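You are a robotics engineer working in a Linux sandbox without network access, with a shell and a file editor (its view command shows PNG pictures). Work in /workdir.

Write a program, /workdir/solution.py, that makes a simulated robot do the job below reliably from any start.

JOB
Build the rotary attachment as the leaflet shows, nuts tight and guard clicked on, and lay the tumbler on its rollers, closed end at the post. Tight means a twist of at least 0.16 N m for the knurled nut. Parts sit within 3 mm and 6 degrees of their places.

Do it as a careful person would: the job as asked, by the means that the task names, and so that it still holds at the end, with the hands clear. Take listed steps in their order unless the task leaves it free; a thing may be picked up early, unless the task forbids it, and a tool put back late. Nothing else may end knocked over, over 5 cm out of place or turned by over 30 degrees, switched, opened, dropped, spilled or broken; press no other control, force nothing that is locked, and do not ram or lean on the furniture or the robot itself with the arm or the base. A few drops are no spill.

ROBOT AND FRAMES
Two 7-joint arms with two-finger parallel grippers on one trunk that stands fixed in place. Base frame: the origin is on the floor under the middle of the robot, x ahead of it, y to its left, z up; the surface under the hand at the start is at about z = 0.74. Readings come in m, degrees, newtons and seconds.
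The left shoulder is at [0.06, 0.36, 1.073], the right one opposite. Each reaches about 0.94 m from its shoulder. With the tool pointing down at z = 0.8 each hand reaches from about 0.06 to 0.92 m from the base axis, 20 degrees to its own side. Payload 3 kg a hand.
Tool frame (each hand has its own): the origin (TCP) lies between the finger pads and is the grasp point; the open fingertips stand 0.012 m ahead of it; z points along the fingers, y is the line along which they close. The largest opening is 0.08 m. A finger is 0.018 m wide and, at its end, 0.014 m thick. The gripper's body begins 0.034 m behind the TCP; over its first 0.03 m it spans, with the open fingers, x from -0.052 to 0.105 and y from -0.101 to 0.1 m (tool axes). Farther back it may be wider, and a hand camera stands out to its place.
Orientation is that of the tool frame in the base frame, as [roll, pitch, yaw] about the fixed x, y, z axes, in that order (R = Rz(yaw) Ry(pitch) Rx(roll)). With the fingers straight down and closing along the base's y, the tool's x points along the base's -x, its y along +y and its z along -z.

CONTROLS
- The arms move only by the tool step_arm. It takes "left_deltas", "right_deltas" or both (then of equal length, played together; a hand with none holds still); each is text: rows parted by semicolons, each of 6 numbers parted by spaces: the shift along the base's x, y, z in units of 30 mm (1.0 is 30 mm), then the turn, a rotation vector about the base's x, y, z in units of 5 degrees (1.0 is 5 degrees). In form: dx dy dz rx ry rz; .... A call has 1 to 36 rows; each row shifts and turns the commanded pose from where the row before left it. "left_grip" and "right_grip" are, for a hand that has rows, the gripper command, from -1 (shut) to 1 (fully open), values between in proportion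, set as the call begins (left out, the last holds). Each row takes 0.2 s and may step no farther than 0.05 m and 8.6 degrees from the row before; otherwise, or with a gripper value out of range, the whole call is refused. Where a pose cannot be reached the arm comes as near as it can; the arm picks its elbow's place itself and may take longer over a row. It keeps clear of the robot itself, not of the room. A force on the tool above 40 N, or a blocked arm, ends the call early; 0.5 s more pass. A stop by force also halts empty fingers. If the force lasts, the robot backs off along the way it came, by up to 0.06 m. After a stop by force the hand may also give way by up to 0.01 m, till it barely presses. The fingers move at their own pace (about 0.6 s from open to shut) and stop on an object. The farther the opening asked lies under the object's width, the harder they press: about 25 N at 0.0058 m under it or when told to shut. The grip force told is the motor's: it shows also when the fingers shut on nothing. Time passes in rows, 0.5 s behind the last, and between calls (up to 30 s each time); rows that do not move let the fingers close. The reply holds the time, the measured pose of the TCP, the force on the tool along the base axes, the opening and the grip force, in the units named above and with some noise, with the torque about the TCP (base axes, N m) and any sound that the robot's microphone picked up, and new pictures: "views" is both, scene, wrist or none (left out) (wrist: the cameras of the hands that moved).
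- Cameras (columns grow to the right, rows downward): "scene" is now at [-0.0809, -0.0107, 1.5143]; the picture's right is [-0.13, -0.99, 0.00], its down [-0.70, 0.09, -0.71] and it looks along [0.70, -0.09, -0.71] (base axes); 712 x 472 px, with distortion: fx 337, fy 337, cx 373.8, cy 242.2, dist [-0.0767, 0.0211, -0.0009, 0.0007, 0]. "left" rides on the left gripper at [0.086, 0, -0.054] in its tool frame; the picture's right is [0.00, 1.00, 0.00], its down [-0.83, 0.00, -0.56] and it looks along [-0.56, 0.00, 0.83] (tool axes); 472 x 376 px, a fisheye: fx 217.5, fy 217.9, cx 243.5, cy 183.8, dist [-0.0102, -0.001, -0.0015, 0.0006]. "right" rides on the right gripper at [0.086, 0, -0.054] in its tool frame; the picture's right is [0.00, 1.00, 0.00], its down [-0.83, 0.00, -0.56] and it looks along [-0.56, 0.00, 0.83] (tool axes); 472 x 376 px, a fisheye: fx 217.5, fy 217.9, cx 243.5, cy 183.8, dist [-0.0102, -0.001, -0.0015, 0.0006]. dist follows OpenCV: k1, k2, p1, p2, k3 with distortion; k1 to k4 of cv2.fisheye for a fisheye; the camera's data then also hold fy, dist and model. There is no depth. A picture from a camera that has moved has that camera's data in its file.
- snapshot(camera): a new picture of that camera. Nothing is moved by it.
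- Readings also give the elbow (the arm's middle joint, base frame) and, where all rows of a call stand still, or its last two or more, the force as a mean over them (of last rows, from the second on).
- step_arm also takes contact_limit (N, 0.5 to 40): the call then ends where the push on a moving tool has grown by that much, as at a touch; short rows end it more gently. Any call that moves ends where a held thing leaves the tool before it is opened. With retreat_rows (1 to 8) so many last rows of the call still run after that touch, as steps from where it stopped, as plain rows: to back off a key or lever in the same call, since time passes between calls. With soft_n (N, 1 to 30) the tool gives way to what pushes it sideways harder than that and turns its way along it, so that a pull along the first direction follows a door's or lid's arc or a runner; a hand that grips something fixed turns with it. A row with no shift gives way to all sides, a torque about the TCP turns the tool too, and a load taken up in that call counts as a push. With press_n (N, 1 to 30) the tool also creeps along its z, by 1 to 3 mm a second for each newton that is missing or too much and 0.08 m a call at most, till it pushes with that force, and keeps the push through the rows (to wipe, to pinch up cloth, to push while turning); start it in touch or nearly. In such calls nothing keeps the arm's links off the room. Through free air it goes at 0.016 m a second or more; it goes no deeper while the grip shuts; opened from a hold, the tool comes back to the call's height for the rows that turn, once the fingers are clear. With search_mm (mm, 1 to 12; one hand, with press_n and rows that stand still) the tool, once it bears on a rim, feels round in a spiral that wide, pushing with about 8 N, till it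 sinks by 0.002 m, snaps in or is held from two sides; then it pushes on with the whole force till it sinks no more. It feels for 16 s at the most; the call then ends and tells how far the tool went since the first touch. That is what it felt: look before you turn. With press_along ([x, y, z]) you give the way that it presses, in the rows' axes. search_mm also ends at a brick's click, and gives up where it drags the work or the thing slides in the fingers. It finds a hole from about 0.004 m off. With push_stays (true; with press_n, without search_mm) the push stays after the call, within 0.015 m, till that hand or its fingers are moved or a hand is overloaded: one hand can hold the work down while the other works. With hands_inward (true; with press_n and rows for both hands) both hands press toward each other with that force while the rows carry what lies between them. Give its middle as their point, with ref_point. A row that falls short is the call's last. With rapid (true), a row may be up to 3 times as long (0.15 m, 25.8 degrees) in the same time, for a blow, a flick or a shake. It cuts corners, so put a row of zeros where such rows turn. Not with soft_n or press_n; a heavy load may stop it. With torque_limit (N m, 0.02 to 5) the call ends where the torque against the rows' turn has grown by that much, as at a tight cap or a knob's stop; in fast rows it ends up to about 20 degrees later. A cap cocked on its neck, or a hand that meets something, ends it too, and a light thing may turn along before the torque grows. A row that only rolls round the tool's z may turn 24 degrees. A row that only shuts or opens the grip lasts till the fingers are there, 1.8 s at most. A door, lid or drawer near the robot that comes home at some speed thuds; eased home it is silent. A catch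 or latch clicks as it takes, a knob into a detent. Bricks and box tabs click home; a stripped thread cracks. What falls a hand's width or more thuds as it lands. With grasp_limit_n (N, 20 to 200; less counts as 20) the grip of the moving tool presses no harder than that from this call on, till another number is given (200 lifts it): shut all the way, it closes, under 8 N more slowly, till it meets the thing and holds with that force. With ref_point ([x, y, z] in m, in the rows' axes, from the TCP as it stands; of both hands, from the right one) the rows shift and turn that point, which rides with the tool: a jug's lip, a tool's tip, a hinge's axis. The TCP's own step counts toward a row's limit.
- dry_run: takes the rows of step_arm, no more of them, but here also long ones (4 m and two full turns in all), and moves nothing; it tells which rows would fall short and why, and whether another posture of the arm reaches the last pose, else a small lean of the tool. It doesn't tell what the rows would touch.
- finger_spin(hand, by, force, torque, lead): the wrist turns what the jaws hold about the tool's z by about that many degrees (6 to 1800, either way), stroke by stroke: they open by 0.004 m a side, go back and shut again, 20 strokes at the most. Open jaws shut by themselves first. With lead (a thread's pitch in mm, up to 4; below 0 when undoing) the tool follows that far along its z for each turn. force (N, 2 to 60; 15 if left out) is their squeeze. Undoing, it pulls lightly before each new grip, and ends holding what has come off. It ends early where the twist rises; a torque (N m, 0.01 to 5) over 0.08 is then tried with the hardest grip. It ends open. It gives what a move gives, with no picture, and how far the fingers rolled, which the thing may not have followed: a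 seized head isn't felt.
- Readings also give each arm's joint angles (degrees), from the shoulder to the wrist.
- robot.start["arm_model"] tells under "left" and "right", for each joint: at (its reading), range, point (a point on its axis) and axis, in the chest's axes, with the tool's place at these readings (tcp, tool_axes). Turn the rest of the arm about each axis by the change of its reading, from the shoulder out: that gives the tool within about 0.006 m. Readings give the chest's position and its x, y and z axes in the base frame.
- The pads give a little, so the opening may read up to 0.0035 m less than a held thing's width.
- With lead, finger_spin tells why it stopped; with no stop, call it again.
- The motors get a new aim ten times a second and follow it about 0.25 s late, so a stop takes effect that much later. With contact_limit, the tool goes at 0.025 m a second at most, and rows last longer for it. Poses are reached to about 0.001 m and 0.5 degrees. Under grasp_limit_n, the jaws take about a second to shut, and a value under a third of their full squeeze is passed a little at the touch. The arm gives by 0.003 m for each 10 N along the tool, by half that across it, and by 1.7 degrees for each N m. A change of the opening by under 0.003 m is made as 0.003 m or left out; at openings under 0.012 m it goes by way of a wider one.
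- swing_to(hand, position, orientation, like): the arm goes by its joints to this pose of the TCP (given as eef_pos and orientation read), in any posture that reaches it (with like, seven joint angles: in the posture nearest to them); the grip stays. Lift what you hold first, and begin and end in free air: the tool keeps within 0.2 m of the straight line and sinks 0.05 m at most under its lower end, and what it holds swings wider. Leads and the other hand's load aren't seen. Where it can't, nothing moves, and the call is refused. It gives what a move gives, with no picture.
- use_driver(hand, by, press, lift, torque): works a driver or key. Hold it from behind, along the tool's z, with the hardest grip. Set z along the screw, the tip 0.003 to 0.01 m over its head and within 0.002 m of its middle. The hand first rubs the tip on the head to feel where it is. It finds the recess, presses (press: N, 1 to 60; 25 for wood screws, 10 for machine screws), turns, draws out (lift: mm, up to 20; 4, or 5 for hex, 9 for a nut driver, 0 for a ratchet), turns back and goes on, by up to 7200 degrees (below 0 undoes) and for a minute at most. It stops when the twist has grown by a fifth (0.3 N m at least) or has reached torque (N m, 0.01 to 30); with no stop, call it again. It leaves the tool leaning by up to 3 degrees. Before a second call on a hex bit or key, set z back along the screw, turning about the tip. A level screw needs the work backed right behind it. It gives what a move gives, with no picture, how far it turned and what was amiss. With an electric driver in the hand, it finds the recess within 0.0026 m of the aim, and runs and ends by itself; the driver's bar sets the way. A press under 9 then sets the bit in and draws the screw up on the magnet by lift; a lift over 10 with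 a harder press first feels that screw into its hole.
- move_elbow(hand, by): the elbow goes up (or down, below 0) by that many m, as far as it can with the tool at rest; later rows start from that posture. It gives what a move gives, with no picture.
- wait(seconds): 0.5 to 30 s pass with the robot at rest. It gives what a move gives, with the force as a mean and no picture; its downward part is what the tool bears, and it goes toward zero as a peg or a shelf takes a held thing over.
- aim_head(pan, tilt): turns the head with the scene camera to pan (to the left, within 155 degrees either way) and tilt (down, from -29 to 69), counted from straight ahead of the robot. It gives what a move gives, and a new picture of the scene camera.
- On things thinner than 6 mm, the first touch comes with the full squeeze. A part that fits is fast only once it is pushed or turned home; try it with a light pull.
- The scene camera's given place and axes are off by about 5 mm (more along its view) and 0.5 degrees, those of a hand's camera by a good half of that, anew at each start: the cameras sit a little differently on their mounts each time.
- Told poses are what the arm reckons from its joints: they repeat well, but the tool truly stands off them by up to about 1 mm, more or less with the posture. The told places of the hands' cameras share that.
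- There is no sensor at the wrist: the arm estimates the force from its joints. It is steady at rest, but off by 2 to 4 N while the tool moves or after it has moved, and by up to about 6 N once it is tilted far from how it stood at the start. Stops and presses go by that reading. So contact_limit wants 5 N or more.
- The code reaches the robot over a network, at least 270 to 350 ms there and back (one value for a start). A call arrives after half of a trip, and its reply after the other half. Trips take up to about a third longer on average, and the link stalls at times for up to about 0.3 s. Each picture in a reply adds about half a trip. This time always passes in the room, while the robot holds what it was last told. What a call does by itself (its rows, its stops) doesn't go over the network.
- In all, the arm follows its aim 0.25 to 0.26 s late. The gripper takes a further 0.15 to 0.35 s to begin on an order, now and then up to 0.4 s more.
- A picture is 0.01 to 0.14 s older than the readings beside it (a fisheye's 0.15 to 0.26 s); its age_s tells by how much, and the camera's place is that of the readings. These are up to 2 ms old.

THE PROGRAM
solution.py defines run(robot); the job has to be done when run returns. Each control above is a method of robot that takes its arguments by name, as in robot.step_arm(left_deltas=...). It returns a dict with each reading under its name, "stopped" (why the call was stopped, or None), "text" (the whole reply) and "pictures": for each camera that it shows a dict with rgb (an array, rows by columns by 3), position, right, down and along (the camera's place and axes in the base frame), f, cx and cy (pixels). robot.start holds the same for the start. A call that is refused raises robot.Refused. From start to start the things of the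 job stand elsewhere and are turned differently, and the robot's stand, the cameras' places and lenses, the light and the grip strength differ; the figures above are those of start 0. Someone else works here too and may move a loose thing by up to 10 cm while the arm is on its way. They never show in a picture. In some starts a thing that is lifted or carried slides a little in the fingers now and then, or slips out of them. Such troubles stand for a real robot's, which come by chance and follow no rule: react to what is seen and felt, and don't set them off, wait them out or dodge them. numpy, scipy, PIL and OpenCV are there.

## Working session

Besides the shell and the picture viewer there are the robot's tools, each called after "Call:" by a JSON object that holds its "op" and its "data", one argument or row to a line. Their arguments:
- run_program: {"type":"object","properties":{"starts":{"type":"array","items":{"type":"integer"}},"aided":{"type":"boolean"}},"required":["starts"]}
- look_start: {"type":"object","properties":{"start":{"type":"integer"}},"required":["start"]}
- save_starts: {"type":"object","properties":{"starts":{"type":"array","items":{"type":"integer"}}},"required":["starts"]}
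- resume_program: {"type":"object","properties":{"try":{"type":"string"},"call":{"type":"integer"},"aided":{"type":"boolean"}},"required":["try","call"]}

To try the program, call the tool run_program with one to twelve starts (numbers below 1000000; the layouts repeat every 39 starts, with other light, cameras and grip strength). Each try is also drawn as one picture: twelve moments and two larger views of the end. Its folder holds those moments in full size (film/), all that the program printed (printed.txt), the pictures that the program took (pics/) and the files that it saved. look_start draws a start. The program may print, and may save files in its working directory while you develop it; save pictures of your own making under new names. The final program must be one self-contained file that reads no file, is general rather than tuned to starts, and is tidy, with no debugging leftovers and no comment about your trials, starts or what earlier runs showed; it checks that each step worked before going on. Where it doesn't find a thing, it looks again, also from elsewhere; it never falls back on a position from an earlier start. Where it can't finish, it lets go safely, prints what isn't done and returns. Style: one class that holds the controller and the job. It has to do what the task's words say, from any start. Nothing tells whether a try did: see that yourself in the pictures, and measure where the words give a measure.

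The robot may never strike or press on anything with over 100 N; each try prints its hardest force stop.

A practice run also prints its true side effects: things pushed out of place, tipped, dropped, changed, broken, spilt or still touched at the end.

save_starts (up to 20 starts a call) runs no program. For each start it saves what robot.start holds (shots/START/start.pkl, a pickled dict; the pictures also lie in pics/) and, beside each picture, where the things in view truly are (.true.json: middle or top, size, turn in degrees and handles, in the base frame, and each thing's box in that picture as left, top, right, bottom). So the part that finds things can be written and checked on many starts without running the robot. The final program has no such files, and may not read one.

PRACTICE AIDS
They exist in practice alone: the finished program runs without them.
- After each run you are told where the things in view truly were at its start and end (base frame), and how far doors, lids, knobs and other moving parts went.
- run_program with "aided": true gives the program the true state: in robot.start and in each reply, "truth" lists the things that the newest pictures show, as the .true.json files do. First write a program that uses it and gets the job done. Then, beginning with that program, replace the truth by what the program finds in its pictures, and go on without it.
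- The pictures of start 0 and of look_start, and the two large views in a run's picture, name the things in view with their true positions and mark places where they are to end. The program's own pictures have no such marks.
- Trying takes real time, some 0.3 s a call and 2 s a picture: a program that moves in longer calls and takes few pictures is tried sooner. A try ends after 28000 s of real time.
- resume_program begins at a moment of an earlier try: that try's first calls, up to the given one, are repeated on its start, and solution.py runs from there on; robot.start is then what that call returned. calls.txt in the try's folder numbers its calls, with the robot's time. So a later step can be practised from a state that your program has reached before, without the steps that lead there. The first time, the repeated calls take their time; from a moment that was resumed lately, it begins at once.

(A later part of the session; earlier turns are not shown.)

```bash
cd /workdir && cat parts/e_job.py | sed -n 331,620p
```

```text
            fit([way], views, [], [RESTING], spans=(12, 8, 5, 3))
        ways = [way for way in ways if way.quality > 0.2]
        if ways:
            self.base = clearest(ways)
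            self.things = [self.base]
        return bool(ways)

    def find_leaflet(self, views):
        """Finds the leaflet, which leans behind the base and faces the robot, so as to keep clear of it."""
        behind = (self.base.pose[0, 3] + 0.06, AREA[0][1] + 0.05), AREA[1]
        ways = [thing_of(LEAFLET, guess @ frame(turn=rot(Z, 180 * (guess[0, 0] < 0))))
                for guess in itertools.islice(scan(LEAFLET, Z, views, self.things, behind), 4)]
        for way in ways:
            fit([way], views, self.things, [RESTING], spans=(12, 8, 6, 4, 2.5, 1.5))
        self.things += sorted((way for way in ways if way.quality > 0.7 * CONVINCING), key=lambda way: -way.quality)[:1]

    def map_table(self, views):
        """Calibrates the hand cameras on the base, then finds the parts and whatever else stands about."""
        cameras = list(self.cameras.values())
        self.find_base(views)
        fit(self.things, views, [], [RESTING], spans=(8, 6, 4, 2.5, 1.5), cameras=cameras)
        if self.base.quality < CONVINCING:
            raise RuntimeError('the base was not recognised')
        self.find_leaflet(views)
        self.desk, self.table_top = table_outlines(views, self.base.pose[1, 3])
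        for kind in (TRAY, ROLLER, TUMBLER, MOTOR, GUARD, BAR, POST, BLOCK, NUT):
            for thing in self.seek(kind, views, len(kind.seats) or 1):
                thing.sure = thing.quality > CERTAIN and thing.up is kind.rests[0] and kind is not NUT
                self.things.append(thing)
        for roller in self.loose(ROLLER):
            if roller.pose[2, 3] > TABLE + 0.018:
                yaw = math.degrees(math.atan2(roller.pose[1, 2], roller.pose[0, 2]))
                self.things.append(thing_of(CRADLE, frame((*roller.pose[:2, 3], TABLE), rot(Z, yaw))))
        for tray in self.loose(TRAY):
            ends = [side * carry(inverse(tray.pose), middle(thing))[1] for kind, side in ((BAR, 1), (POST, -1)) for thing in self.loose(kind)]
            tray.pose = tray.pose @ frame(turn=rot(Z, 180 * (sum(ends) < 0)))
        sure = [thing for thing in self.things if any(thing.kind is kind for kind in (BASE, TRAY, BLOCK, MOTOR, GUARD, POST))]
        fit(sure, views, self.things, [RESTING] * len(sure), spans=(2.5, 1.5), cameras=cameras)
        self.fill_in(views)

    def take_stock(self):
        """Finds all loose parts anew, since one that falls may knock others."""
        self.rise()
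        views = self.tour()
        self.sight_base(views)
        for thing in self.loose():
            was = thing.pose
            if not self.recognise(thing, views):
                self.things = self.others(thing)
            elif np.all(np.less(mismatch(thing.kind, was, thing.pose), (3 * MM, 8))):
                thing.pose = was
        self.fill_in(views)

    def fill_in(self, views):
        """Seeks the missing parts in any pose, maps what remains as obstacles and has a near look at the finds."""
        known = len(self.things)
        for kind in ORDER:
            self.things += self.seek(kind, views, self.missing(kind), thorough=True) if self.missing(kind) else []
        self.strangers = carve(views, self.things, self.desk, self.table_top)
        for thing in self.things[known:]:
            if not (self.recognise(thing, self.look_around(thing) or views) and thing.quality > CONVINCING):
                self.things, self.strangers = self.others(thing), relief_of([thing], self.strangers)

    def missing(self, kind):
        return max(0, len(kind.seats) - sum(thing.kind is kind for thing in self.things))

    def loose(self, kind=None):
        return [thing for thing in self.things if thing.seat is None and (thing.kind is kind if kind else thing.kind.seats)]

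    def seated(self, kind=None):
        return [thing for thing in self.things if thing.seat is not None and (kind is None or thing.kind is kind)]

    def assembly(self, parts, pose):
        """The base with some of its parts, as one thing that stands level at a pose."""
        shape = BASE.shape + [moved(solid, thing.seat) for thing in parts for solid in thing.kind.shape]
        yaw = math.degrees(math.atan2(pose[1, 0], pose[0, 0]))
        return Record(kind=Record(shape=shape, middle=BASE.middle), pose=frame((*pose[:2, 3], TABLE), rot(Z, yaw)))

    def sight_base(self, views, search=True):
        """Brings the place of the base, and of all that sits on it, up to date. Tells whether the views show it."""
        fixed = [thing for thing in self.seated() if not thing.kind.round]
        whole = self.assembly(fixed, self.base.pose)
        fit([whole], views, self.others(self.base, *fixed), [STAYING], (8, 5, 3, 1.5))
        if search and whole.quality < 1.1 * CONVINCING:
            offsets = [step * np.array([math.cos(a), math.sin(a), 0]) for step in (0.012, 0.03, 0.06) for a in range(6)]
            guesses = [shifted(self.base.pose, offset) for offset in [0, *offsets]]
            guesses += [guess @ frame(turn=rot(Z, flip)) for flip in (0, 180)
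                        for guess in itertools.islice(scan(BASE, Z, views, [], AREA), 1)]
            for guess in guesses:
                other = self.assembly(self.seated(), guess)
                for spans in ((25, 16, 12, 8), (8, 5, 3, 1.5)):
                    fit([other], views, self.others(self.base, *self.seated()), [RESTING], spans)
                whole = clearest([whole, other])
                if whole.quality > CERTAIN:
                    break
        if whole.quality < (0.9 if search else 0.65) * CONVINCING:
            return False
        self.base.pose, self.base.quality = whole.pose, whole.quality
        for thing in self.seated():
            thing.pose = self.base.pose @ thing.seat
        return True

    def track_base(self, hand):
        """Sights the base in the newest view, or else from farther off. Tells whether the hand stayed where it was."""
        if self.sight_base([self.view(hand)]):
            return True
        self.note('the base is not where it was; looking for it')
        views = []
        for yaw in (0, 50, -50):
            views += filter(None, [self.look_at(hand, self.base.pose[:3, 3], yaw, 0.33)])
            if len(views) > 1 and self.sight_base(views):
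                return False
        raise RuntimeError('the base was not found')

    def sight_held(self, view):
        """Finds how the held thing sits in the fingers: as it was taken, unless the view clearly shows otherwise."""
        thing, others = self.held, self.others(self.held)
        best = pinched(thing, thing.taken, view, others)
        for twin in thing.kind.twins * (not thing.sure):
            guess = pinched(thing, thing.taken @ twin, view, others)
            best = guess if outdoes([view], guess, best, others) else best
        thing.quality = best.quality
        if best.quality < 0.8 * CONVINCING:
            raise RuntimeError(f'the {thing.kind.name} is not seen clearly in the fingers')
        thing.pose, thing.taken, thing.in_hand = best.pose, best.taken, inverse(view.tool) @ best.pose

    # Planning

    def leg(self, hand, thing, ground, picks, spots, rests, **options):
        """The cheapest way for a hand to take a thing to one of some spots, given what the grasps and the spots cost."""
        grasps = grasps_of(thing.kind)
        costs, tools = grasp_costs(hand, thing.kind, spots, PUT_SPARE, ground, picks[0][0] + grasps.cost, **options)
        spot, grasp = np.unravel_index((costs + rests[:, None]).argmin(), costs.shape)
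        return Record(cost=costs[spot, grasp] + rests[spot] + 0.3 * (self.working not in (None, hand)), hand=hand, thing=thing,
                      ground=ground, grip=grasps.tool[grasp], width=grasps.width[grasp], target=spots[spot], rest=rests[spot],
                      tools=[picks[1][0, grasp], tools[spot, grasp]], stops=[], rough=False)

    def picks(self, thing, ground):
        """For each hand, the grasps on a thing as it lies. When a step drags on, chance makes others come first."""
        noise = self.unrest * self.chance.random(len(grasps_of(thing.kind).cost))
        return {hand: grasp_costs(hand, thing.kind, [thing.pose], ground.spare, ground, noise) for hand in HANDS}

    def hop(self, thing, ground, picks, stops):
        """The cheapest leg to a stopover."""
        leg = cheapest(self.leg(hand, thing, ground, picks[hand], *stop, ease=True, tries=12) for hand in HANDS for stop in stops)
        if ground.slack and leg.cost > 12 + min((costs.min() for _, costs in stops), default=np.inf):
            leg = cheapest([leg, *self.fetches(thing, ground, stops)])
        leg.stops = stops
        return leg

    def fetches(self, thing, ground, stops):
        """Yields legs that take a thing any old how, from where no square grasp has room."""
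        for hand in HANDS:
            for (cost, tool, width), (spots, rests) in itertools.product(rough_grips(hand, thing, ground), stops):
                grip = inverse(thing.pose) @ tool
                costs, tools = holds(hand, thing.kind, spots, grip[None], np.array([width]), PUT_SPARE, ground, ease=True)
                spot = np.argmin(costs[:, 0] + rests)
                yield Record(cost=cost + costs[spot, 0] + rests[spot] + 4 + self.unrest * self.chance.random(), hand=hand, thing=thing,
                             ground=ground, grip=grip, width=width, target=spots[spot], rest=rests[spot], tools=[tool, tools[spot, 0]], rough=True)

    def route(self, thing, goal, ground, stops):
        """The first leg of the cheapest way to a goal: straight there, or by way of stopovers."""
        picks, extra = self.picks(thing, ground), np.array([turning_cost(thing.kind, thing.pose)])
        best = cheapest(self.leg(hand, thing, ground, picks[hand], [goal], extra) for hand in HANDS)
        for thorough, enough in ((False, HOP_COST + 2), (True, 22)):
            if best.cost > enough and (ground.slack or np.isfinite([costs for costs, _ in picks.values()]).any()):
                best = cheapest([best, self.hop(thing, ground, picks, stops(thorough))])
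        return best

    def grounds(self):
        """Ways to map the table without some things, ever more daring, with a cost for the risk."""
        return ((0, self.ground), (7, lambda *without: tight(self.ground(*without))),
                (25, lambda *without: tight(terrain(self.others(*without), None))))

    def finals(self, kind, goal):
        """For each hand, what each grasp costs at a goal, if need be after other parts have made way."""
        return {hand: np.min([grasp_costs(hand, kind, [goal], PUT_SPARE, ground(*without), risk + toll)[0][0]
                              for risk, ground in self.grounds() for toll, without in ((0, ()), (10, self.loose()))], 0) for hand in HANDS}

    def aside(self, thing, plan=None):
        """A leg that takes a thing off the base and away from where work is to be done, above all that of a plan."""
        kind = thing.kind
        work = [middle(other) for other in self.loose() if other is not thing]
        work = np.array(work + [carry(self.base.pose, (u * MM, 0, 0)) for u in ROWS * 2 + (-113,)])
        allowed = self.desk & (relief_of([self.base]) == np.float32(TABLE))
        if plan:
            allowed &= ~in_the_way(plan, TABLE + np.ptp(kind.skin @ kind.rests[0]))

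        def dislike(places):
            nearness = np.maximum(0, 1 - np.linalg.norm(places[:, None, :2] - work[:, :2], axis=2) / 0.18) ** 2
            return 12 * nearness.sum(1) + 2 * distance_from(middle(thing))(places) + 15 * np.maximum(0, places[:, 0] - 0.78)

        ups = kind.rests[:1] if angle(thing.pose[2, :3], kind.rests[0]) < 30 else kind.rests
        stops = stopovers(kind, ups, self.finals(kind, self.base.pose @ kind.seats[-1]), self.ground(), allowed, dislike, most=14)
        best = cheapest(())
        for risk, ground in self.grounds()[:2] if stops else ():
            if np.isinf(best.cost):
                best = self.hop(thing, ground(thing), self.picks(thing, ground(thing)), stops)
                best.cost += risk + HOP_COST - min(costs.min() for _, costs in stops)
        return best

    def clear_plan(self, solve, kind):
        """What solve(ground maker) plans, unless a loose part should make way first: then the leg that moves it."""
        best, spare = cheapest(()), [thing for thing in self.loose() if thing.kind is not kind]
        for risk, ground in self.grounds():
            if best.cost > risk + 4:
                best = cheapest([best, dearer(solve(ground), risk)])
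            if best.cost > risk + HOP_COST + 5 and spare:
                free = solve(lambda *without: ground(*without, *spare))
                if free.cost + risk + HOP_COST + 3 < best.cost:
                    blockers = [thing for thing in spare if np.isinf(rate(free.hand, np.array(free.tools), free.width + free.ground.spare / 2, ground(
                        free.thing, *(other for other in spare if other is not thing)))).any()]
                    for thing in blockers:
                        after = cheapest([solve(lambda *without: ground(*without, thing)), dearer(free, 8 * (len(blockers) - 1))])
                        best = cheapest([best, dearer(self.aside(thing, after), after.cost + risk + 1)])
        return best

    def strays(self):
        """The loose things that lie on the base."""
        return [thing for thing in self.loose()
                if gap(BASE.sign, carry(inverse(self.base.pose), middle(thing)) * [1, 1, 0] + 0.01 * Z) < 0]

    def plan(self, kind, goal):
        """The next leg toward having one of the loose things of a kind at a goal. Whatever lies on the base goes first."""
        for thing in self.loose(kind) if self.setbacks in (2, 5) else ():
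            self.confirm(thing)
        if not self.loose(kind):
            self.round_up(kind)
        strays = self.strays()
        for thing in strays:
            if thing.kind is not kind and self.setbacks < 4 and np.isfinite((leg := self.aside(thing)).cost):
                return leg
        things = [thing for thing in strays if thing.kind is kind and self.setbacks < 4] or self.loose(kind)

        @lru_cache(None)
        def stops(thorough):
            dislike = distance_from(np.array([0.68, np.clip((middle(things[0])[1] + goal[1, 3]) / 2, -0.05, 0.15)]))
            ups, hops = (kind.rests, 3) if thorough else (kind.rests[:1], 1)
            return stopovers(kind, ups, self.finals(kind, goal), self.ground(), self.desk, dislike, hops)

        def solve(ground):
            best = cheapest(())
            for thing in sorted(things, key=lambda t: np.linalg.norm(middle(t) - goal[:3, 3])):
                if best.cost > HOP_COST + 2:
                    best = cheapest([best, self.route(thing, goal, ground(thing), stops)])
            return best

        return self.clear_plan(solve, kind)

    def tow(self, thing):
        """The best way to slide a thing to where it can be gripped, with shut fingertips on its top: a hand, its pose and a shift."""
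        kind, ground, points = thing.kind, tight(self.ground(thing)), carry(thing.pose, thing.kind.skin)

        def buried(shift):
            return (points[:, 2] < under(ground.bare, points + shift) - 2 * MM).mean()

        shifts = [length * rot(Z, heading)[0] for heading in range(0, 360, 20) for length in (0.025, 0.05, 0.09, 0.14)]
        shifts = np.array([shift for shift in shifts if under(self.desk, points + shift).mean() >= under(self.desk, points).mean()
                           and max(buried(share * shift) for share in np.linspace(0.1, 1, 10)) < buried(0) + 0.02] + [0.01 * X])
        ends = [shifted(thing.pose, shift - max(0, headroom(ground.bare, points + shift)) * Z) for shift in shifts]
        grasps = np.min([grasp_costs(hand, kind, ends, ground.spare, ground, tries=12)[0].min(1) for hand in HANDS], 0)
        crowd = under(cv2.GaussianBlur(np.minimum(ground.bare - TABLE, 0.07), (0, 0), 35), middle(thing) + shifts)
        merits = np.minimum(grasps, 15) + 300 * crowd + 10 * (shifts[:, 0] + np.linalg.norm(shifts, axis=1))
        tops = points[points[:, 2] > points[:, 2].max() - 1.5 * MM]
        tools, options = touching(tops[self.chance.permutation(len(tops))[:16]], (0, 15, 30, 45, -15, -30)), []
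        for hand in HANDS:
            costs = rate(hand, tools, 0, ground) + 100 * np.linalg.norm((tools[:, :3, 3] - middle(thing))[:, :2], axis=1)
            for row in np.argsort(costs)[:min(60, np.isfinite(costs).sum())]:
                track = np.array([shifted(tools[row], share * shift) for shift in shifts for share in (0.25, 0.5, 0.75, 1)])
                totals = rate(hand, track, 0, ground).reshape(-1, 4).mean(1) + merits + self.unrest * self.chance.random(len(shifts))
                options.append(Record(cost=0.3 * costs[row] + totals.min(), hand=hand, tool=tools[row], shift=shifts[totals.argmin()]))
        return cheapest(options)

    def stroke(self, nut, ground):
        """The best clockwise stroke on a seated nut, long and with a deep grip: a hand and its tool poses, ten degrees apart."""
        grasps, options = grasps_of(NUT), []
        for hand, (grip, cost) in itertools.product(HANDS, zip(grasps.tool, grasps.cost)):
            if grip[2, 2] < -0.75:
                tools = np.array([frame(nut.pose[:3, 3], rot(Z, -yaw)) @ grip for yaw in range(0, 720, 10)])
                able = np.tile(np.isfinite(rate(hand, tools[:36], NUT_OPEN, ground) + crowding(tools[:36], NUT_SOFT, ground)), 2)
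                first, count = max(((i, np.argmin(np.r_[able[i:i + 28], False])) for i in range(36)), key=lambda run: run[1])
                cost = 2 * cost + (25 / (count - 1) if count > 3 else np.inf) + 6 * (1 + grip[2, 2]) + 0.3 * (hand != self.working)
                options.append(Record(cost=cost, hand=hand, thing=nut, ground=ground, width=0.026, tools=list(tools[first:first + count]),
                                      grip=inverse(nut.pose) @ tools[first], sweep=10 * (count - 1)))
        return cheapest(options)
```

```bash
cd /workdir && cat parts/c_vision.py
```

```text
# ------------------------------------------------------------------------------------------ vision

# Mean and spread of log(red / green), log(blue / green) and log brightness, against the hand's grey.
COLOURS = {
    'blue': ((-0.30, 0.54, -0.25), (0.14, 0.20, 0.7)), 'brass': ((0.31, -0.40, -0.15), (0.14, 0.19, 0.9)),
    'red': ((1.0, 0.06, -0.2), (0.45, 0.16, 0.7)), 'yellow': ((0.16, -1.0, 0.0), (0.14, 0.42, 0.7)),
    'green': ((-0.72, -0.40, -0.35), (0.32, 0.22, 0.7)), 'black': ((0.02, 0.01, -1.3), (0.14, 0.14, 0.7)),
    'dark': ((0.2, -0.1, -1.6), (0.7, 0.5, 0.7)), 'white': ((0.005, -0.04, 0.55), (0.06, 0.065, 0.6)),
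    'steel': ((-0.02, 0.03, 0.15), (0.08, 0.14, 0.6)), 'mirror': ((-0.07, 0.07, -0.15), (0.1, 0.12, 0.45)),
    'pale': ((0.035, -0.05, 0.25), (0.08, 0.085, 0.8)),
    'table': ((-0.11, 0.085, 0.3), (0.06, 0.065, 0.7)), 'bench': ((-0.34, -0.15, 0.2), (0.1, 0.08, 0.7)),
}
RESTING = (20 * MM, 20 * MM, 0.05 * MM, 0.0005, 0.0005, 0.4)
ASKEW = (20 * MM, 20 * MM, 4 * MM, 0.3, 0.3, 0.4)
AS_TAKEN = (2 * MM, 0.2 * MM, 0.15 * MM, 0.001, 0.001, 0.002)
SLID = (2 * MM, 0.2 * MM, 3 * MM, 0.001, 0.001, 0.002)
SWUNG = (2 * MM, 0.2 * MM, 3 * MM, 0.002, 0.1, 0.002)
MOUNTING = (4 * MM, 4 * MM, 5 * MM, 0.008, 0.008, 0.008)
ARM_ERROR = (0.6 * MM, 0.6 * MM, 0.6 * MM, 0.0015, 0.0015, 0.0015)
NEAR_SPANS = (12, 8, 5, 3, 1.5)
PAD_BACK, PAD_TIP, PAD_THICK = -8, 9, 10
PAD_CENTRE = 3 * MM
CONVINCING, CERTAIN = 0.5, 0.6


def lens_of(picture):
    return Record(f=np.array([picture['f'], picture['fy']]), centre=np.array([picture['cx'], picture['cy']]),
                  k=np.array(picture['dist'], float))


def bend(lens, off_axis):
    """The fisheye's ratio of the radius in the picture to the angle from its axis."""
    a2, k = np.minimum(off_axis * off_axis, 2.5), lens.k
    return 1 + a2 * (k[0] + a2 * (k[1] + a2 * (k[2] + a2 * k[3])))


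def camera_of(picture, tool):
    """A hand camera: its place on the tool as told, and the error of that, which calibration finds."""
    u, _, v = np.linalg.svd(np.array([picture['right'], picture['down'], picture['along']], float).T)
    return Record(mount=inverse(tool) @ frame(picture['position'], u @ v), error=np.eye(4))


def eye_of(view):
    return view.tool @ view.camera.mount @ view.camera.error


def project(view, points):
    eye = eye_of(view)
    q = (points - eye[:3, 3]) @ eye[:3, :3]
    r = np.hypot(q[..., 0], q[..., 1]) + 1e-12
    off_axis = np.arctan2(r, q[..., 2])
    return q[..., :2] * (off_axis * bend(view.lens, off_axis) / r)[..., None] * view.lens.f + view.lens.centre


def rays_of(view, pixels):
    flat = (pixels - view.lens.centre) / view.lens.f
    radius = np.linalg.norm(flat, axis=-1, keepdims=True) + 1e-12
    off_axis = radius
    for _ in range(3):
        off_axis = radius / bend(view.lens, off_axis)
    return np.concatenate([flat / radius * np.sin(off_axis), np.cos(off_axis)], -1) @ eye_of(view)[:3, :3].T


def sample(image, pixels):
    """Bilinear values of an image at pixel positions of any shape; zero outside it."""
    flat = np.asarray(pixels, np.float32).reshape(-1, 2)
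    size = len(flat)
    flat = np.concatenate([flat, np.zeros((256 - size % 256, 2), np.float32)]).reshape(-1, 256, 2)
    values = cv2.remap(image, flat, None, cv2.INTER_LINEAR, borderMode=cv2.BORDER_CONSTANT)
    return values.reshape((-1,) + image.shape[2:])[:size].reshape(np.shape(pixels)[:-1] + image.shape[2:])


def view_of(picture, camera, tool, opening):
    """A hand camera's picture made ready for use. Its lowest rows show the hand, which gives the grey."""
    rgb = np.asarray(picture['rgb'], np.float32)
    height, width = rgb.shape[:2]
    lens = lens_of(picture)
    grey = np.median(rgb[-30:-5, width // 3:2 * width // 3].reshape(-1, 3), 0)
    even = cv2.GaussianBlur(rgb / np.maximum(grey, 5), (0, 0), 0.7)
    logs = np.log(even + 0.1)
    tone = np.stack([logs[..., 0] - logs[..., 1], logs[..., 2] - logs[..., 1], np.log(even.mean(2) + 0.1)])
    inside = cv2.erode((cv2.medianBlur(rgb.max(2), 5) > 0.08 * grey.mean()).astype(np.uint8), np.ones((3, 3)))
    field = np.zeros((height, width), np.uint8)
    cv2.fillConvexPoly(field, cv2.convexHull(cv2.findNonZero(inside)), 1)
    field = cv2.erode(field, np.ones((11, 11)), borderValue=0)
    field[int(lens.centre[1] + 0.60 * lens.f[1]):] = 0
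    return Record(lens=lens, camera=camera, tool=tool, error=np.eye(4), opening=opening,
                  shade=np.sqrt(even), tone=tone, field=field.astype(np.float32), likeness={}, floor=None)


def likeness(view, stuff):
    """How much each pixel looks like a stuff, from 0 to 1. Polished steel shows the table from the side and is pale from above."""
    if stuff not in view.likeness:
        mean, spread = (np.array(v, np.float32)[:, None, None] for v in COLOURS[stuff])
        far = (((view.tone - mean) / spread) ** 2).sum(0)
        view.likeness[stuff] = np.maximum(1 / (1 + (far / 1.8) ** 3), likeness(view, 'pale') if stuff == 'mirror' else 0)
    return view.likeness[stuff]


def covered(view, placed, margin):
    """The pixels that (shape, pose) pairs cover, widened by some pixels."""
    mask = np.zeros(view.field.shape, np.uint8)
    for shape, pose in placed:
        for solid in shape:
            pixels = project(view, carry(pose, skin([solid], max(solid.half.max() / 4, 3 * MM))))
            pixels = pixels[np.linalg.norm(pixels - view.lens.centre, axis=1) < 1.6 * view.lens.f[0]]
            if len(pixels) > 2:
                cv2.fillConvexPoly(mask, cv2.convexHull(np.round(pixels).astype(np.int32)), 1)
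    return cv2.dilate(mask, np.ones((2 * margin + 1,) * 2)).astype(np.float32)


def open_field(view):
    """The pixels that show the room and not the hand."""
    return view.field * (1 - covered(view, [(fingers(view.opening, 2), view.tool)], 3))


def unclaimed(view, known):
    """The pixels that show neither the hand nor a known thing, save those on which others may lie."""
    return open_field(view) * (1 - covered(view, [(t.kind.shape, t.pose) for t in known if t.kind not in (BASE, TRAY, CRADLE)], 1))


def outline(view, thing, others):
    """The edges of a thing that a view should show: points, pixels, normals and the stuff on both sides."""
    eye, pose = eye_of(view)[:3, 3], thing.pose
    pixel = np.linalg.norm(middle(thing) - eye) / view.lens.f[0]
    points, tangents = creases(thing.kind.shape, carry(inverse(pose), eye), 2.2 * pixel)
    points, tangents = carry(pose, points), tangents @ pose[:3, :3].T
    pixels = project(view, points)
    keep = sample(view.field, pixels) > 0.99
    if keep.sum() < 8:
        return None
    points, tangents, pixels = points[keep], tangents[keep], pixels[keep]
    runs = (project(view, points + 0.1 * pixel * tangents) - pixels) * 10
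    normals = unit(runs)[:, ::-1] * [-1, 1]
    placed = [(thing.kind.shape, pose), (fingers(view.opening, 1.5), view.tool)]
    solids = gather(placed + [(other.kind.shape, other.pose) for other in others if other is not thing])
    index, distance, face = cast(solids, eye, rays_of(view, np.vstack([pixels - 0.1 * normals, pixels + 0.1 * normals])))
    stuff = np.where(index >= 0, solids.stuff[index], 'table').reshape(2, -1)
    owner = np.where(index >= 0, solids.owner[index], -1).reshape(2, -1)
    distance, face = distance.reshape(2, -1), face.reshape(2, -1, 3)
    near = distance.argmin(0), np.arange(len(points))
    grazing = np.abs((face[near] * unit(points - eye)).sum(1)) < 0.3
    keep = np.abs(distance[near] - np.linalg.norm(points - eye, axis=1)) < np.where(grazing, 12 * MM, 1.5 * MM)
    keep &= (owner == 0).any(0)
    keep &= (stuff[0] != stuff[1]) | ((face[0] * face[1]).sum(1) < 0.7) | (np.ptp(distance, axis=0) > 3 * MM)
    keep &= (owner[near] != 1) & ~((stuff == 'hand').any(0) & (stuff == 'black').any(0))
    if keep.sum() < 8:
        return None
    stuff[stuff == 'hand'] = 'black'
    contrast = np.where(stuff[0] == stuff[1], 0.3, np.where(np.isin(stuff, ('mirror', 'table')).all(0), 0.2, 1))
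    weights = np.minimum(1, np.linalg.norm(runs, axis=1)) * contrast
    return Record(points=points[keep], pixels=pixels[keep], normals=normals[keep], stuff=stuff[:, keep],
                  own=(owner == 0)[:, keep], weights=weights[keep])


def edge_offsets(view, edges, span):
    """How far along its normal each expected edge lies in the picture, and how well it fits there."""
    steps = np.arange(-math.ceil(span) - 2, math.ceil(span) + 2.1, 0.5)
    lines = edges.pixels[:, None] + steps[:, None] * edges.normals[:, None]
    shade = sample(view.shade, lines)
    slope = np.linalg.norm(shade[:, 5:-3] - shade[:, 3:-5], axis=2)
    drop = np.zeros((2,) + slope.shape, np.float32)
    inner = np.zeros_like(drop)
    for stuff in np.unique(edges.stuff):
        like = sample(likeness(view, stuff), lines)
        for side, (here, there) in enumerate(((like[:, :-8], like[:, 8:]), (like[:, 8:], like[:, :-8]))):
            rows = edges.stuff[side] == stuff
            drop[side, rows], inner[side, rows] = (here - there)[rows], here[rows]
    border = edges.stuff[0] != edges.stuff[1]
    own = (inner * edges.own[..., None]).max(0)
    colour = np.where(border[:, None], (0.3 + 0.7 * np.clip(1.5 * drop.max(0), 0, 1)) * (0.3 + 0.7 * own), 0.6 * inner.min(0))
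    steps = steps[4:-4]
    crest = (slope >= np.roll(slope, 1, 1)) & (slope >= np.roll(slope, -1, 1))
    crest[:, [0, -1]] = False
    merit = crest * colour * slope / (slope + 0.025)
    best = (merit * (0.4 + slope) * np.exp(-0.5 * (steps / span) ** 2)).argmax(1).clip(1, len(steps) - 2)
    rows = np.arange(len(best))
    a, b, c = (slope[rows, best + i] for i in (-1, 0, 1))
    return steps[best] + 0.25 * np.clip((a - c) / np.minimum(a - 2 * b + c, -1e-6), -1, 1), merit[rows, best]


def pad_edges(view):
    """The outer edges of the finger pads, which tie a camera to its tool."""
    back, tip, thick, half = PAD_BACK, PAD_TIP, PAD_THICK, 8.8
    lines = np.array([[(-half, thick, back), (half, thick, back)], [(half, thick, back), (half, thick, tip)],
                      [(half, thick, tip), (half, 1, tip)]]) * MM + view.opening / 2 * Y
    lines = carry(view.tool, np.vstack([lines, lines[:, ::-1] * [1, -1, 1]]))
    runs = np.repeat(lines[:, 1] - lines[:, 0], 8, 0)
    points = np.repeat(lines[:, 0], 8, 0) + np.tile(np.linspace(0.15, 0.85, 8), 6)[:, None] * runs
    pixels = project(view, points)
    normals = unit(project(view, points + 0.01 * runs) - pixels)[:, ::-1] * [-1, 1]
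    return Record(points=points, pixels=pixels, normals=normals, stuff=np.repeat([['black'], ['table']], 48, 1),
                  own=np.repeat([[True], [False]], 48, 1), weights=np.ones(48))


def nudge(step):
    return frame(step[:3], cv2.Rodrigues(step[3:])[0])


def fit(things, views, others, spreads, spans=(6, 4, 2.5, 1.5), axes=np.eye(3), cameras=()):
    """Moves things until their edges lie on the pictures'; given cameras move on their mounts, and the arms a little.

    Each thing is held to its first pose by six spreads (shifts and turns along the given axes).
    Afterwards it has a quality from 0 to 1 and the number of edge points that were in view.
    """
    bodies = [*things, *cameras, *(views if cameras else ())]
    slots = {id(body): slice(6 * i, 6 * i + 6) for i, body in enumerate(bodies)}
    spreads = list(spreads) + [MOUNTING] * len(cameras)
    stiffness = 1 / np.concatenate(spreads + [ARM_ERROR] * (len(bodies) - len(spreads))) ** 2
    drift = np.zeros(len(stiffness))
    for body in bodies[len(things):]:
        drift[slots[id(body)]] = np.r_[body.error[:3, 3], rotvec(body.error[:3, :3])]
    for span in spans:
        rows = []
        for thing, view in itertools.product(things + [None] * bool(cameras), views):
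            edges = outline(view, thing, others) if thing else pad_edges(view)
            if edges is None:
                continue
            offset, merit = edge_offsets(view, edges, span)
            nudged = project(view, edges.points + 1e-5 * np.eye(3)[:, None]) - edges.pixels
            pull = (nudged * edges.normals).sum(2).T / 1e-5
            movers = [(thing, frame(middle(thing), axes), 1), (view, view.tool, -1)] if thing else []
            table = np.zeros((len(offset), len(drift)))
            for body, origin, sign in movers + [(view.camera, eye_of(view), -1)]:
                if id(body) in slots:
                    lever = np.cross(edges.points - origin[:3, 3], pull)
                    table[:, slots[id(body)]] = sign * np.hstack([pull @ origin[:3, :3], lever @ origin[:3, :3]])
            rows.append((table, offset, merit, edges.weights, np.full(len(offset), id(thing))))
        if not rows:
            for thing in things:
                thing.quality, thing.support = 0, 0
            return
        table, offset, merit, share, owner = map(np.concatenate, zip(*rows))
        step = np.zeros(len(drift))
        for width in (span, span / 2, span / 3):
            weight = share * merit / (1 + ((offset - table @ step) / width) ** 2) / max(1, span / 2) ** 2
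            normal = table.T @ (table * weight[:, None]) + np.diag(stiffness)
            step = np.linalg.solve(normal, table.T @ (weight * offset) - stiffness * drift)
        drift += step
        match = np.minimum(1, merit / 0.4) * np.exp(-0.5 * ((offset - table @ step) / 1.1) ** 2)
        for thing in things:
            origin, mine = frame(middle(thing), axes), owner == id(thing)
            thing.pose = origin @ nudge(step[slots[id(thing)]]) @ inverse(origin) @ thing.pose
            thing.support = share[mine].sum()
            thing.quality = (share * match)[mine].sum() / (thing.support + 6)
        for body in bodies[len(things):]:
            body.error = body.error @ nudge(step[slots[id(body)]])
        for view in views if cameras else ():
            view.tool = view.tool @ nudge(step[slots[id(view)]])


def pinched(thing, taken, view, others):
    """The best fit of a held thing, which may have slid down or swung between the pads since it was taken in a given pose."""
    axes, pads, best = view.tool[:3, :3] @ thing.axes, carry(view.tool, PAD_CENTRE * Z), Record(merit=-1)
    downs, swinging = (0, 6 * MM, 12 * MM), 0.13 if thing.kind.radius > 0.04 else 0.25
    ways = [(AS_TAKEN, 0, 0, 0)] + [(SLID, 0.07, 0, down) for down in downs]
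    ways += [(SWUNG, swinging, turn, down) for turn in (0, 12, -12, 25, -25) for down in downs]
    kind = Record(shape=thing.kind.shape, middle=carry(inverse(taken), PAD_CENTRE * Z))
    for spreads, doubt, turn, down in ways:
        pose = shifted(turned(view.tool @ taken, rot(axes[:, 1], turn), pads), -down * axes[:, 2])
        guess = Record(kind=kind, taken=taken, pose=pose)
        fit([guess], [view], others, [spreads], NEAR_SPANS, axes)
        across, _, up = (middle(guess) - pads) @ axes / MM
        guess.merit = guess.quality - doubt - np.clip(0.02 * (abs(across) - 2), 0, 0.1) - np.clip(0.04 * (up - 1.5), 0, 0.1)
        best = max(best, guess, key=lambda option: option.merit)
        if best.merit > 0.68 and spreads is SWUNG:
            break
    return best


def outdoes(views, thing, rival, others):
    """Whether a look-alike pose beats the expected one: by its edges, on average and in sum, and by its colours."""
    gain = (thing.quality - 0.3) * thing.support - (rival.quality - 0.3) * rival.support
    if thing.quality < rival.quality + 0.04 or gain < 0.03 * max(thing.support, rival.support):
        return False
    placed, total, count = [(t.kind.shape, t.pose) for t in (thing, rival, *others)], 0, 20
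    for view in views:
        pixels = 2.0 * np.argwhere((covered(view, placed[:2], 0) * open_field(view))[::2, ::2])[:, ::-1]
        stuffs = []
        for solids in (gather([own] + placed[2:]) for own in placed[:2]):
            index = cast(solids, eye_of(view)[:3, 3], rays_of(view, pixels))[0]
            stuffs.append(np.where(index >= 0, solids.stuff[index], 'table'))
        differ = stuffs[0] != stuffs[1]
        count += differ.sum()
        total += sum(side * sample(likeness(view, stuff), pixels[differ & (shown == stuff)]).sum()
                     for side, shown in zip(SIDES, stuffs) for stuff in set(shown[differ]))
    return total > 0.2 * count


def clearest(things):
    return max(things, key=lambda thing: thing.quality)


def scan(kind, up, views, known, area, table_top=None):
    """Yields likely poses, best first, of a thing that rests with the given axis up inside ((x0, x1), (y0, y1))."""
    cell = 2 * MM if kind.radius < 0.1 else 3 * MM
    model = resting(kind, up, 0, (0, 0, 0)) if kind.sign is kind.shape else np.eye(4)
    half = int((kind.radius if kind.radius < 0.2 else 0.22) / cell) + 5
    ticks = np.arange(-half, half + 1) * cell
    heights, stuffs = from_above(kind.sign, model, ticks, ticks)
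    shown = [stuff for stuff in kind.stuffs if (stuffs == stuff).sum() > 0.13 * (heights > 0).sum()] or [stuffs[half, half]]
    floor = np.stack(np.meshgrid(np.arange(*area[0], cell), np.arange(*area[1], cell), [TABLE], indexing='ij'), -1)[:, :, 0]
    for flat in known:
        if flat.kind in (BASE, TRAY):
            slab = flat.kind.sign[0]
            floor[gap([slab], carry(inverse(flat.pose), floor) + slab.pose[2, 3] * Z) < 0, 2] += slab.pose[2, 3] + slab.half[2]
    free = [unclaimed(view, known) for view in views]
    layers = []
    for stuff in shown:
        core = (stuffs == stuff).astype(np.float32)
        rim = widened(core, 4) - widened(core, 1)
        levels = [np.median(heights[core > 0]) - 2 * MM]
        if all(solid.stuff in (stuff, 'dark') for solid in kind.sign):
            depths = from_above(kind.sign, frame(turn=rot(X, 180)) @ model, ticks, -ticks)[0]
            levels.append(2 * MM - np.median(depths[core > 0]))
        grid = floor + np.array(levels)[:, None, None, None] * Z
        votes, weights = np.full(floor.shape[:2], 0.0), np.full(floor.shape[:2], 0.05)
        for view, field in zip(views, free):
            pixels = project(view, grid)
            weight = sample(field, pixels).min(0) * (0.25 / np.linalg.norm(grid[0] - eye_of(view)[:3, 3], axis=2)) ** 2
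            votes += weight * sample(likeness(view, 'pale' if stuff == 'mirror' else stuff), pixels).min(0)
            weights += weight
        layers.append((((votes / weights) ** 2).astype(np.float32), core / core.sum() - 0.9 * rim / rim.sum()))
    steps = 1 if kind.round and abs(up[2]) > 0.9 else int(np.clip(kind.radius / (1.2 * MM), 16, 90))
    best, yaws = np.full(floor.shape[:2], -1, np.float32), np.zeros(floor.shape[:2])
    for yaw in np.arange(steps) * 360 / steps:
        warp = cv2.getRotationMatrix2D((half, half), yaw, 1)
        score, *more = (cv2.filter2D(evidence, -1, cv2.warpAffine(pattern, warp, pattern.shape), borderType=cv2.BORDER_CONSTANT)
                        for evidence, pattern in layers)
        score = score * np.prod([0.3 + 0.7 * np.clip(other, 0, 1) for other in more], 0)
        yaws[score > best] = yaw
        best = np.maximum(best, score)
    if table_top is not None:
        best[~under(table_top, floor)] = -1
    lowest = max(0.06, 0.3 * best.max())
    while best.max() > lowest:
        i, j = np.unravel_index(best.argmax(), best.shape)
        pose = frame(floor[i, j], rot(Z, yaws[i, j])) @ model
        yield pose
        corners = (carry(pose, skin(kind.sign, 8 * MM))[:, 1::-1] - floor[0, 0, 1::-1]) / cell
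        cv2.fillConvexPoly(best, cv2.convexHull(np.round(corners).astype(np.int32)), -1)
        cv2.circle(best, (int(j), int(i)), int(0.016 / cell), -1, -1)


def surprise(view, known, stuffs, table_top):
    """Two pictures: the distance to the known scene, and for each stuff and for any of them, whether it is there (1) or not (-1).

    Where the known scene has that colour itself, or may have any, the pixel tells nothing (0).
    """
    eye, solids = eye_of(view)[:3, 3], gather([(thing.kind.shape, thing.pose) for thing in known])
    pixels = 2.0 * np.moveaxis(np.indices(view.field[::2, ::2].shape)[::-1], 0, -1)
    rays = rays_of(view, pixels)
    index, distance, _ = (layer.reshape(rays.shape[:2] + layer.shape[1:]) for layer in cast(solids, eye, rays.reshape(-1, 3)))
    floor = eye + rays * ((eye[2] - TABLE) / np.maximum(-rays[..., 2:], 1e-3))
    shown = np.where(index >= 0, solids.stuff[index], 'table')
    expected = np.max([(shown == stuff) * likeness(view, stuff)[::2, ::2] for stuff in np.unique(shown)], 0)
    printed = np.array([thing.kind is LEAFLET for thing in known])[solids.owner[index]]
    expected[np.where(index >= 0, printed, ~under(table_top, floor))] = 1
    likes = [likeness(view, 'pale' if stuff in ('mirror', 'white') else stuff) for stuff in stuffs]
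    distance, expected = (cv2.resize(np.float32(layer), view.field.shape[::-1], interpolation=cv2.INTER_NEAREST) for layer in (distance, expected))
    return distance, np.stack([2 * like / (like + expected + 0.15) - 1 for like in (*likes, np.max(likes, 0))], -1)


def coloured_space(grid, stuffs, views, known, table_top):
    """For each point of a grid, from -1 to 1: whether the views show an unknown thing of each stuff there, and of any of them."""
    votes, weights = np.zeros(grid.shape[:3] + (len(stuffs) + 1,), np.float32), np.full(grid.shape[:3], 0.7, np.float32)
    for view in views:
        depth, signs = surprise(view, known, stuffs, table_top)
        pixels, distance = project(view, grid), np.linalg.norm(grid - eye_of(view)[:3, 3], axis=-1)
        weight = sample(open_field(view), pixels) * (distance < sample(depth, pixels)) * np.minimum(2, (0.25 / distance) ** 2)
        votes += weight[..., None] * sample(signs, pixels)
        weights += weight
    votes /= weights[..., None]
    votes[~under(table_top, grid) | (grid[..., 2] < TABLE)] = -1
    return votes


def tumbled(kind, views, known, area, desk, table_top, chance):
    """Yields likely poses of a thing that lies any old how: those in which it best fills the space that has its colours."""
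    stuffs, cell = sorted({solid.stuff for solid in kind.shape} - {'dark'}), 4 * MM
    grid = np.stack(np.meshgrid(*(np.arange(*span, cell) for span in (*area, (TABLE - 2 * MM, TABLE + 0.13))), indexing='ij'), -1)
    votes = coloured_space(grid, stuffs, views, known, table_top)
    inner = [(point, stuffs.index(solid.stuff)) for solid in kind.shape if solid.half.min() > 0.5 * MM
             for point in skin([Record(**{**vars(solid), 'half': solid.half - np.minimum(0.3 * solid.half, 3 * MM)})], 3 * MM)]
    points, layers = (np.array(column) for column in zip(*(inner[i] for i in chance.choice(len(inner), 90))))
    points -= kind.middle
    telling = votes[..., -1] + votes[..., -1 if kind is TUMBLER else stuffs.index(kind.stuffs[0])]
    seeds = ndimage.gaussian_filter(np.maximum(telling, 0), np.clip(kind.radius / 0.02, 1, 2)) * (0.3 + 0.7 * under(desk, grid))
    while seeds.max() > 0.08:
        seed, turns = grid.reshape(-1, 3)[seeds.argmax()], Rotation.random(5000, chance).as_matrix()
        places = seed - np.einsum('nij,nj->ni', turns, chance.choice(points, len(turns)))
        for wobble in np.geomspace(1, 0.1, 9):
            cells = np.round((points @ turns.transpose(0, 2, 1) + places[:, None] - grid[0, 0, 0]) / cell).astype(int)
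            cells = tuple(np.moveaxis(np.clip(cells, 0, np.array(seeds.shape) - 1), -1, 0))
            best = np.argsort(-(votes[(*cells, layers)] + votes[(*cells, -1)]).sum(1))[:40].repeat(40)
            pose = frame(places[best[0]] - turns[best[0]] @ kind.middle, turns[best[0]])
            steps = wobble * chance.normal(size=(len(best), 6)) * chance.random((len(best), 1))
            turns, places = Rotation.from_rotvec(0.5 * steps[:, :3]).as_matrix() @ turns[best], places[best] + 0.012 * steps[:, 3:]
        yield pose
        seeds[np.linalg.norm(grid - seed, axis=-1) < kind.radius + 0.03] *= 0.55


def best_coloured(kind, guess, views, known, turns, shifts):
    """Poses near a guess, after one of some turns and one of some shifts each: first those whose surfaces have their colours."""
    inside = kind.core + 0.85 * (kind.skin[::len(kind.skin) // 90] - kind.core)
    fields, found = [unclaimed(view, known) for view in views], []
    for turn in turns:
        pose, tallies = turned(guess, turn, carry(guess, kind.core)), {}
        solids = gather([(kind.shape, pose)])
        for view, field in zip(views, fields):
            eye = eye_of(view)[:3, 3]
            rays = unit(carry(pose, inside) - eye)
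            index, distance, _ = cast(solids, eye, rays)
            for stuff in set(solids.stuff[index[index >= 0]]) - {'dark'}:
                points = (eye + rays * distance[:, None])[(index >= 0) & (solids.stuff[index] == stuff)]
                pixels = project(view, points + shifts[:, None])
                weight = sample(field, pixels) * (0.25 / distance.min()) ** 2
                hits = weight * sample(likeness(view, stuff), pixels)
                tallies[stuff] = tallies.get(stuff, 0) + np.array([hits.sum(1), weight.sum(1)])
        score = np.prod([0.1 + hits / (count + 2) for hits, count in tallies.values()], 0) ** (1 / len(tallies))
        found.append((score.max(), shifted(pose, shifts[score.argmax()])))
    return [pose for _, pose in sorted(found, key=lambda option: -option[0])]


def lattice(*reaches):
    """Shifts 4 mm apart, up to so many millimetres either way along each axis."""
    return np.array(list(itertools.product(*(range(-reach, reach + 1, 4) for reach in reaches)))) * MM
```

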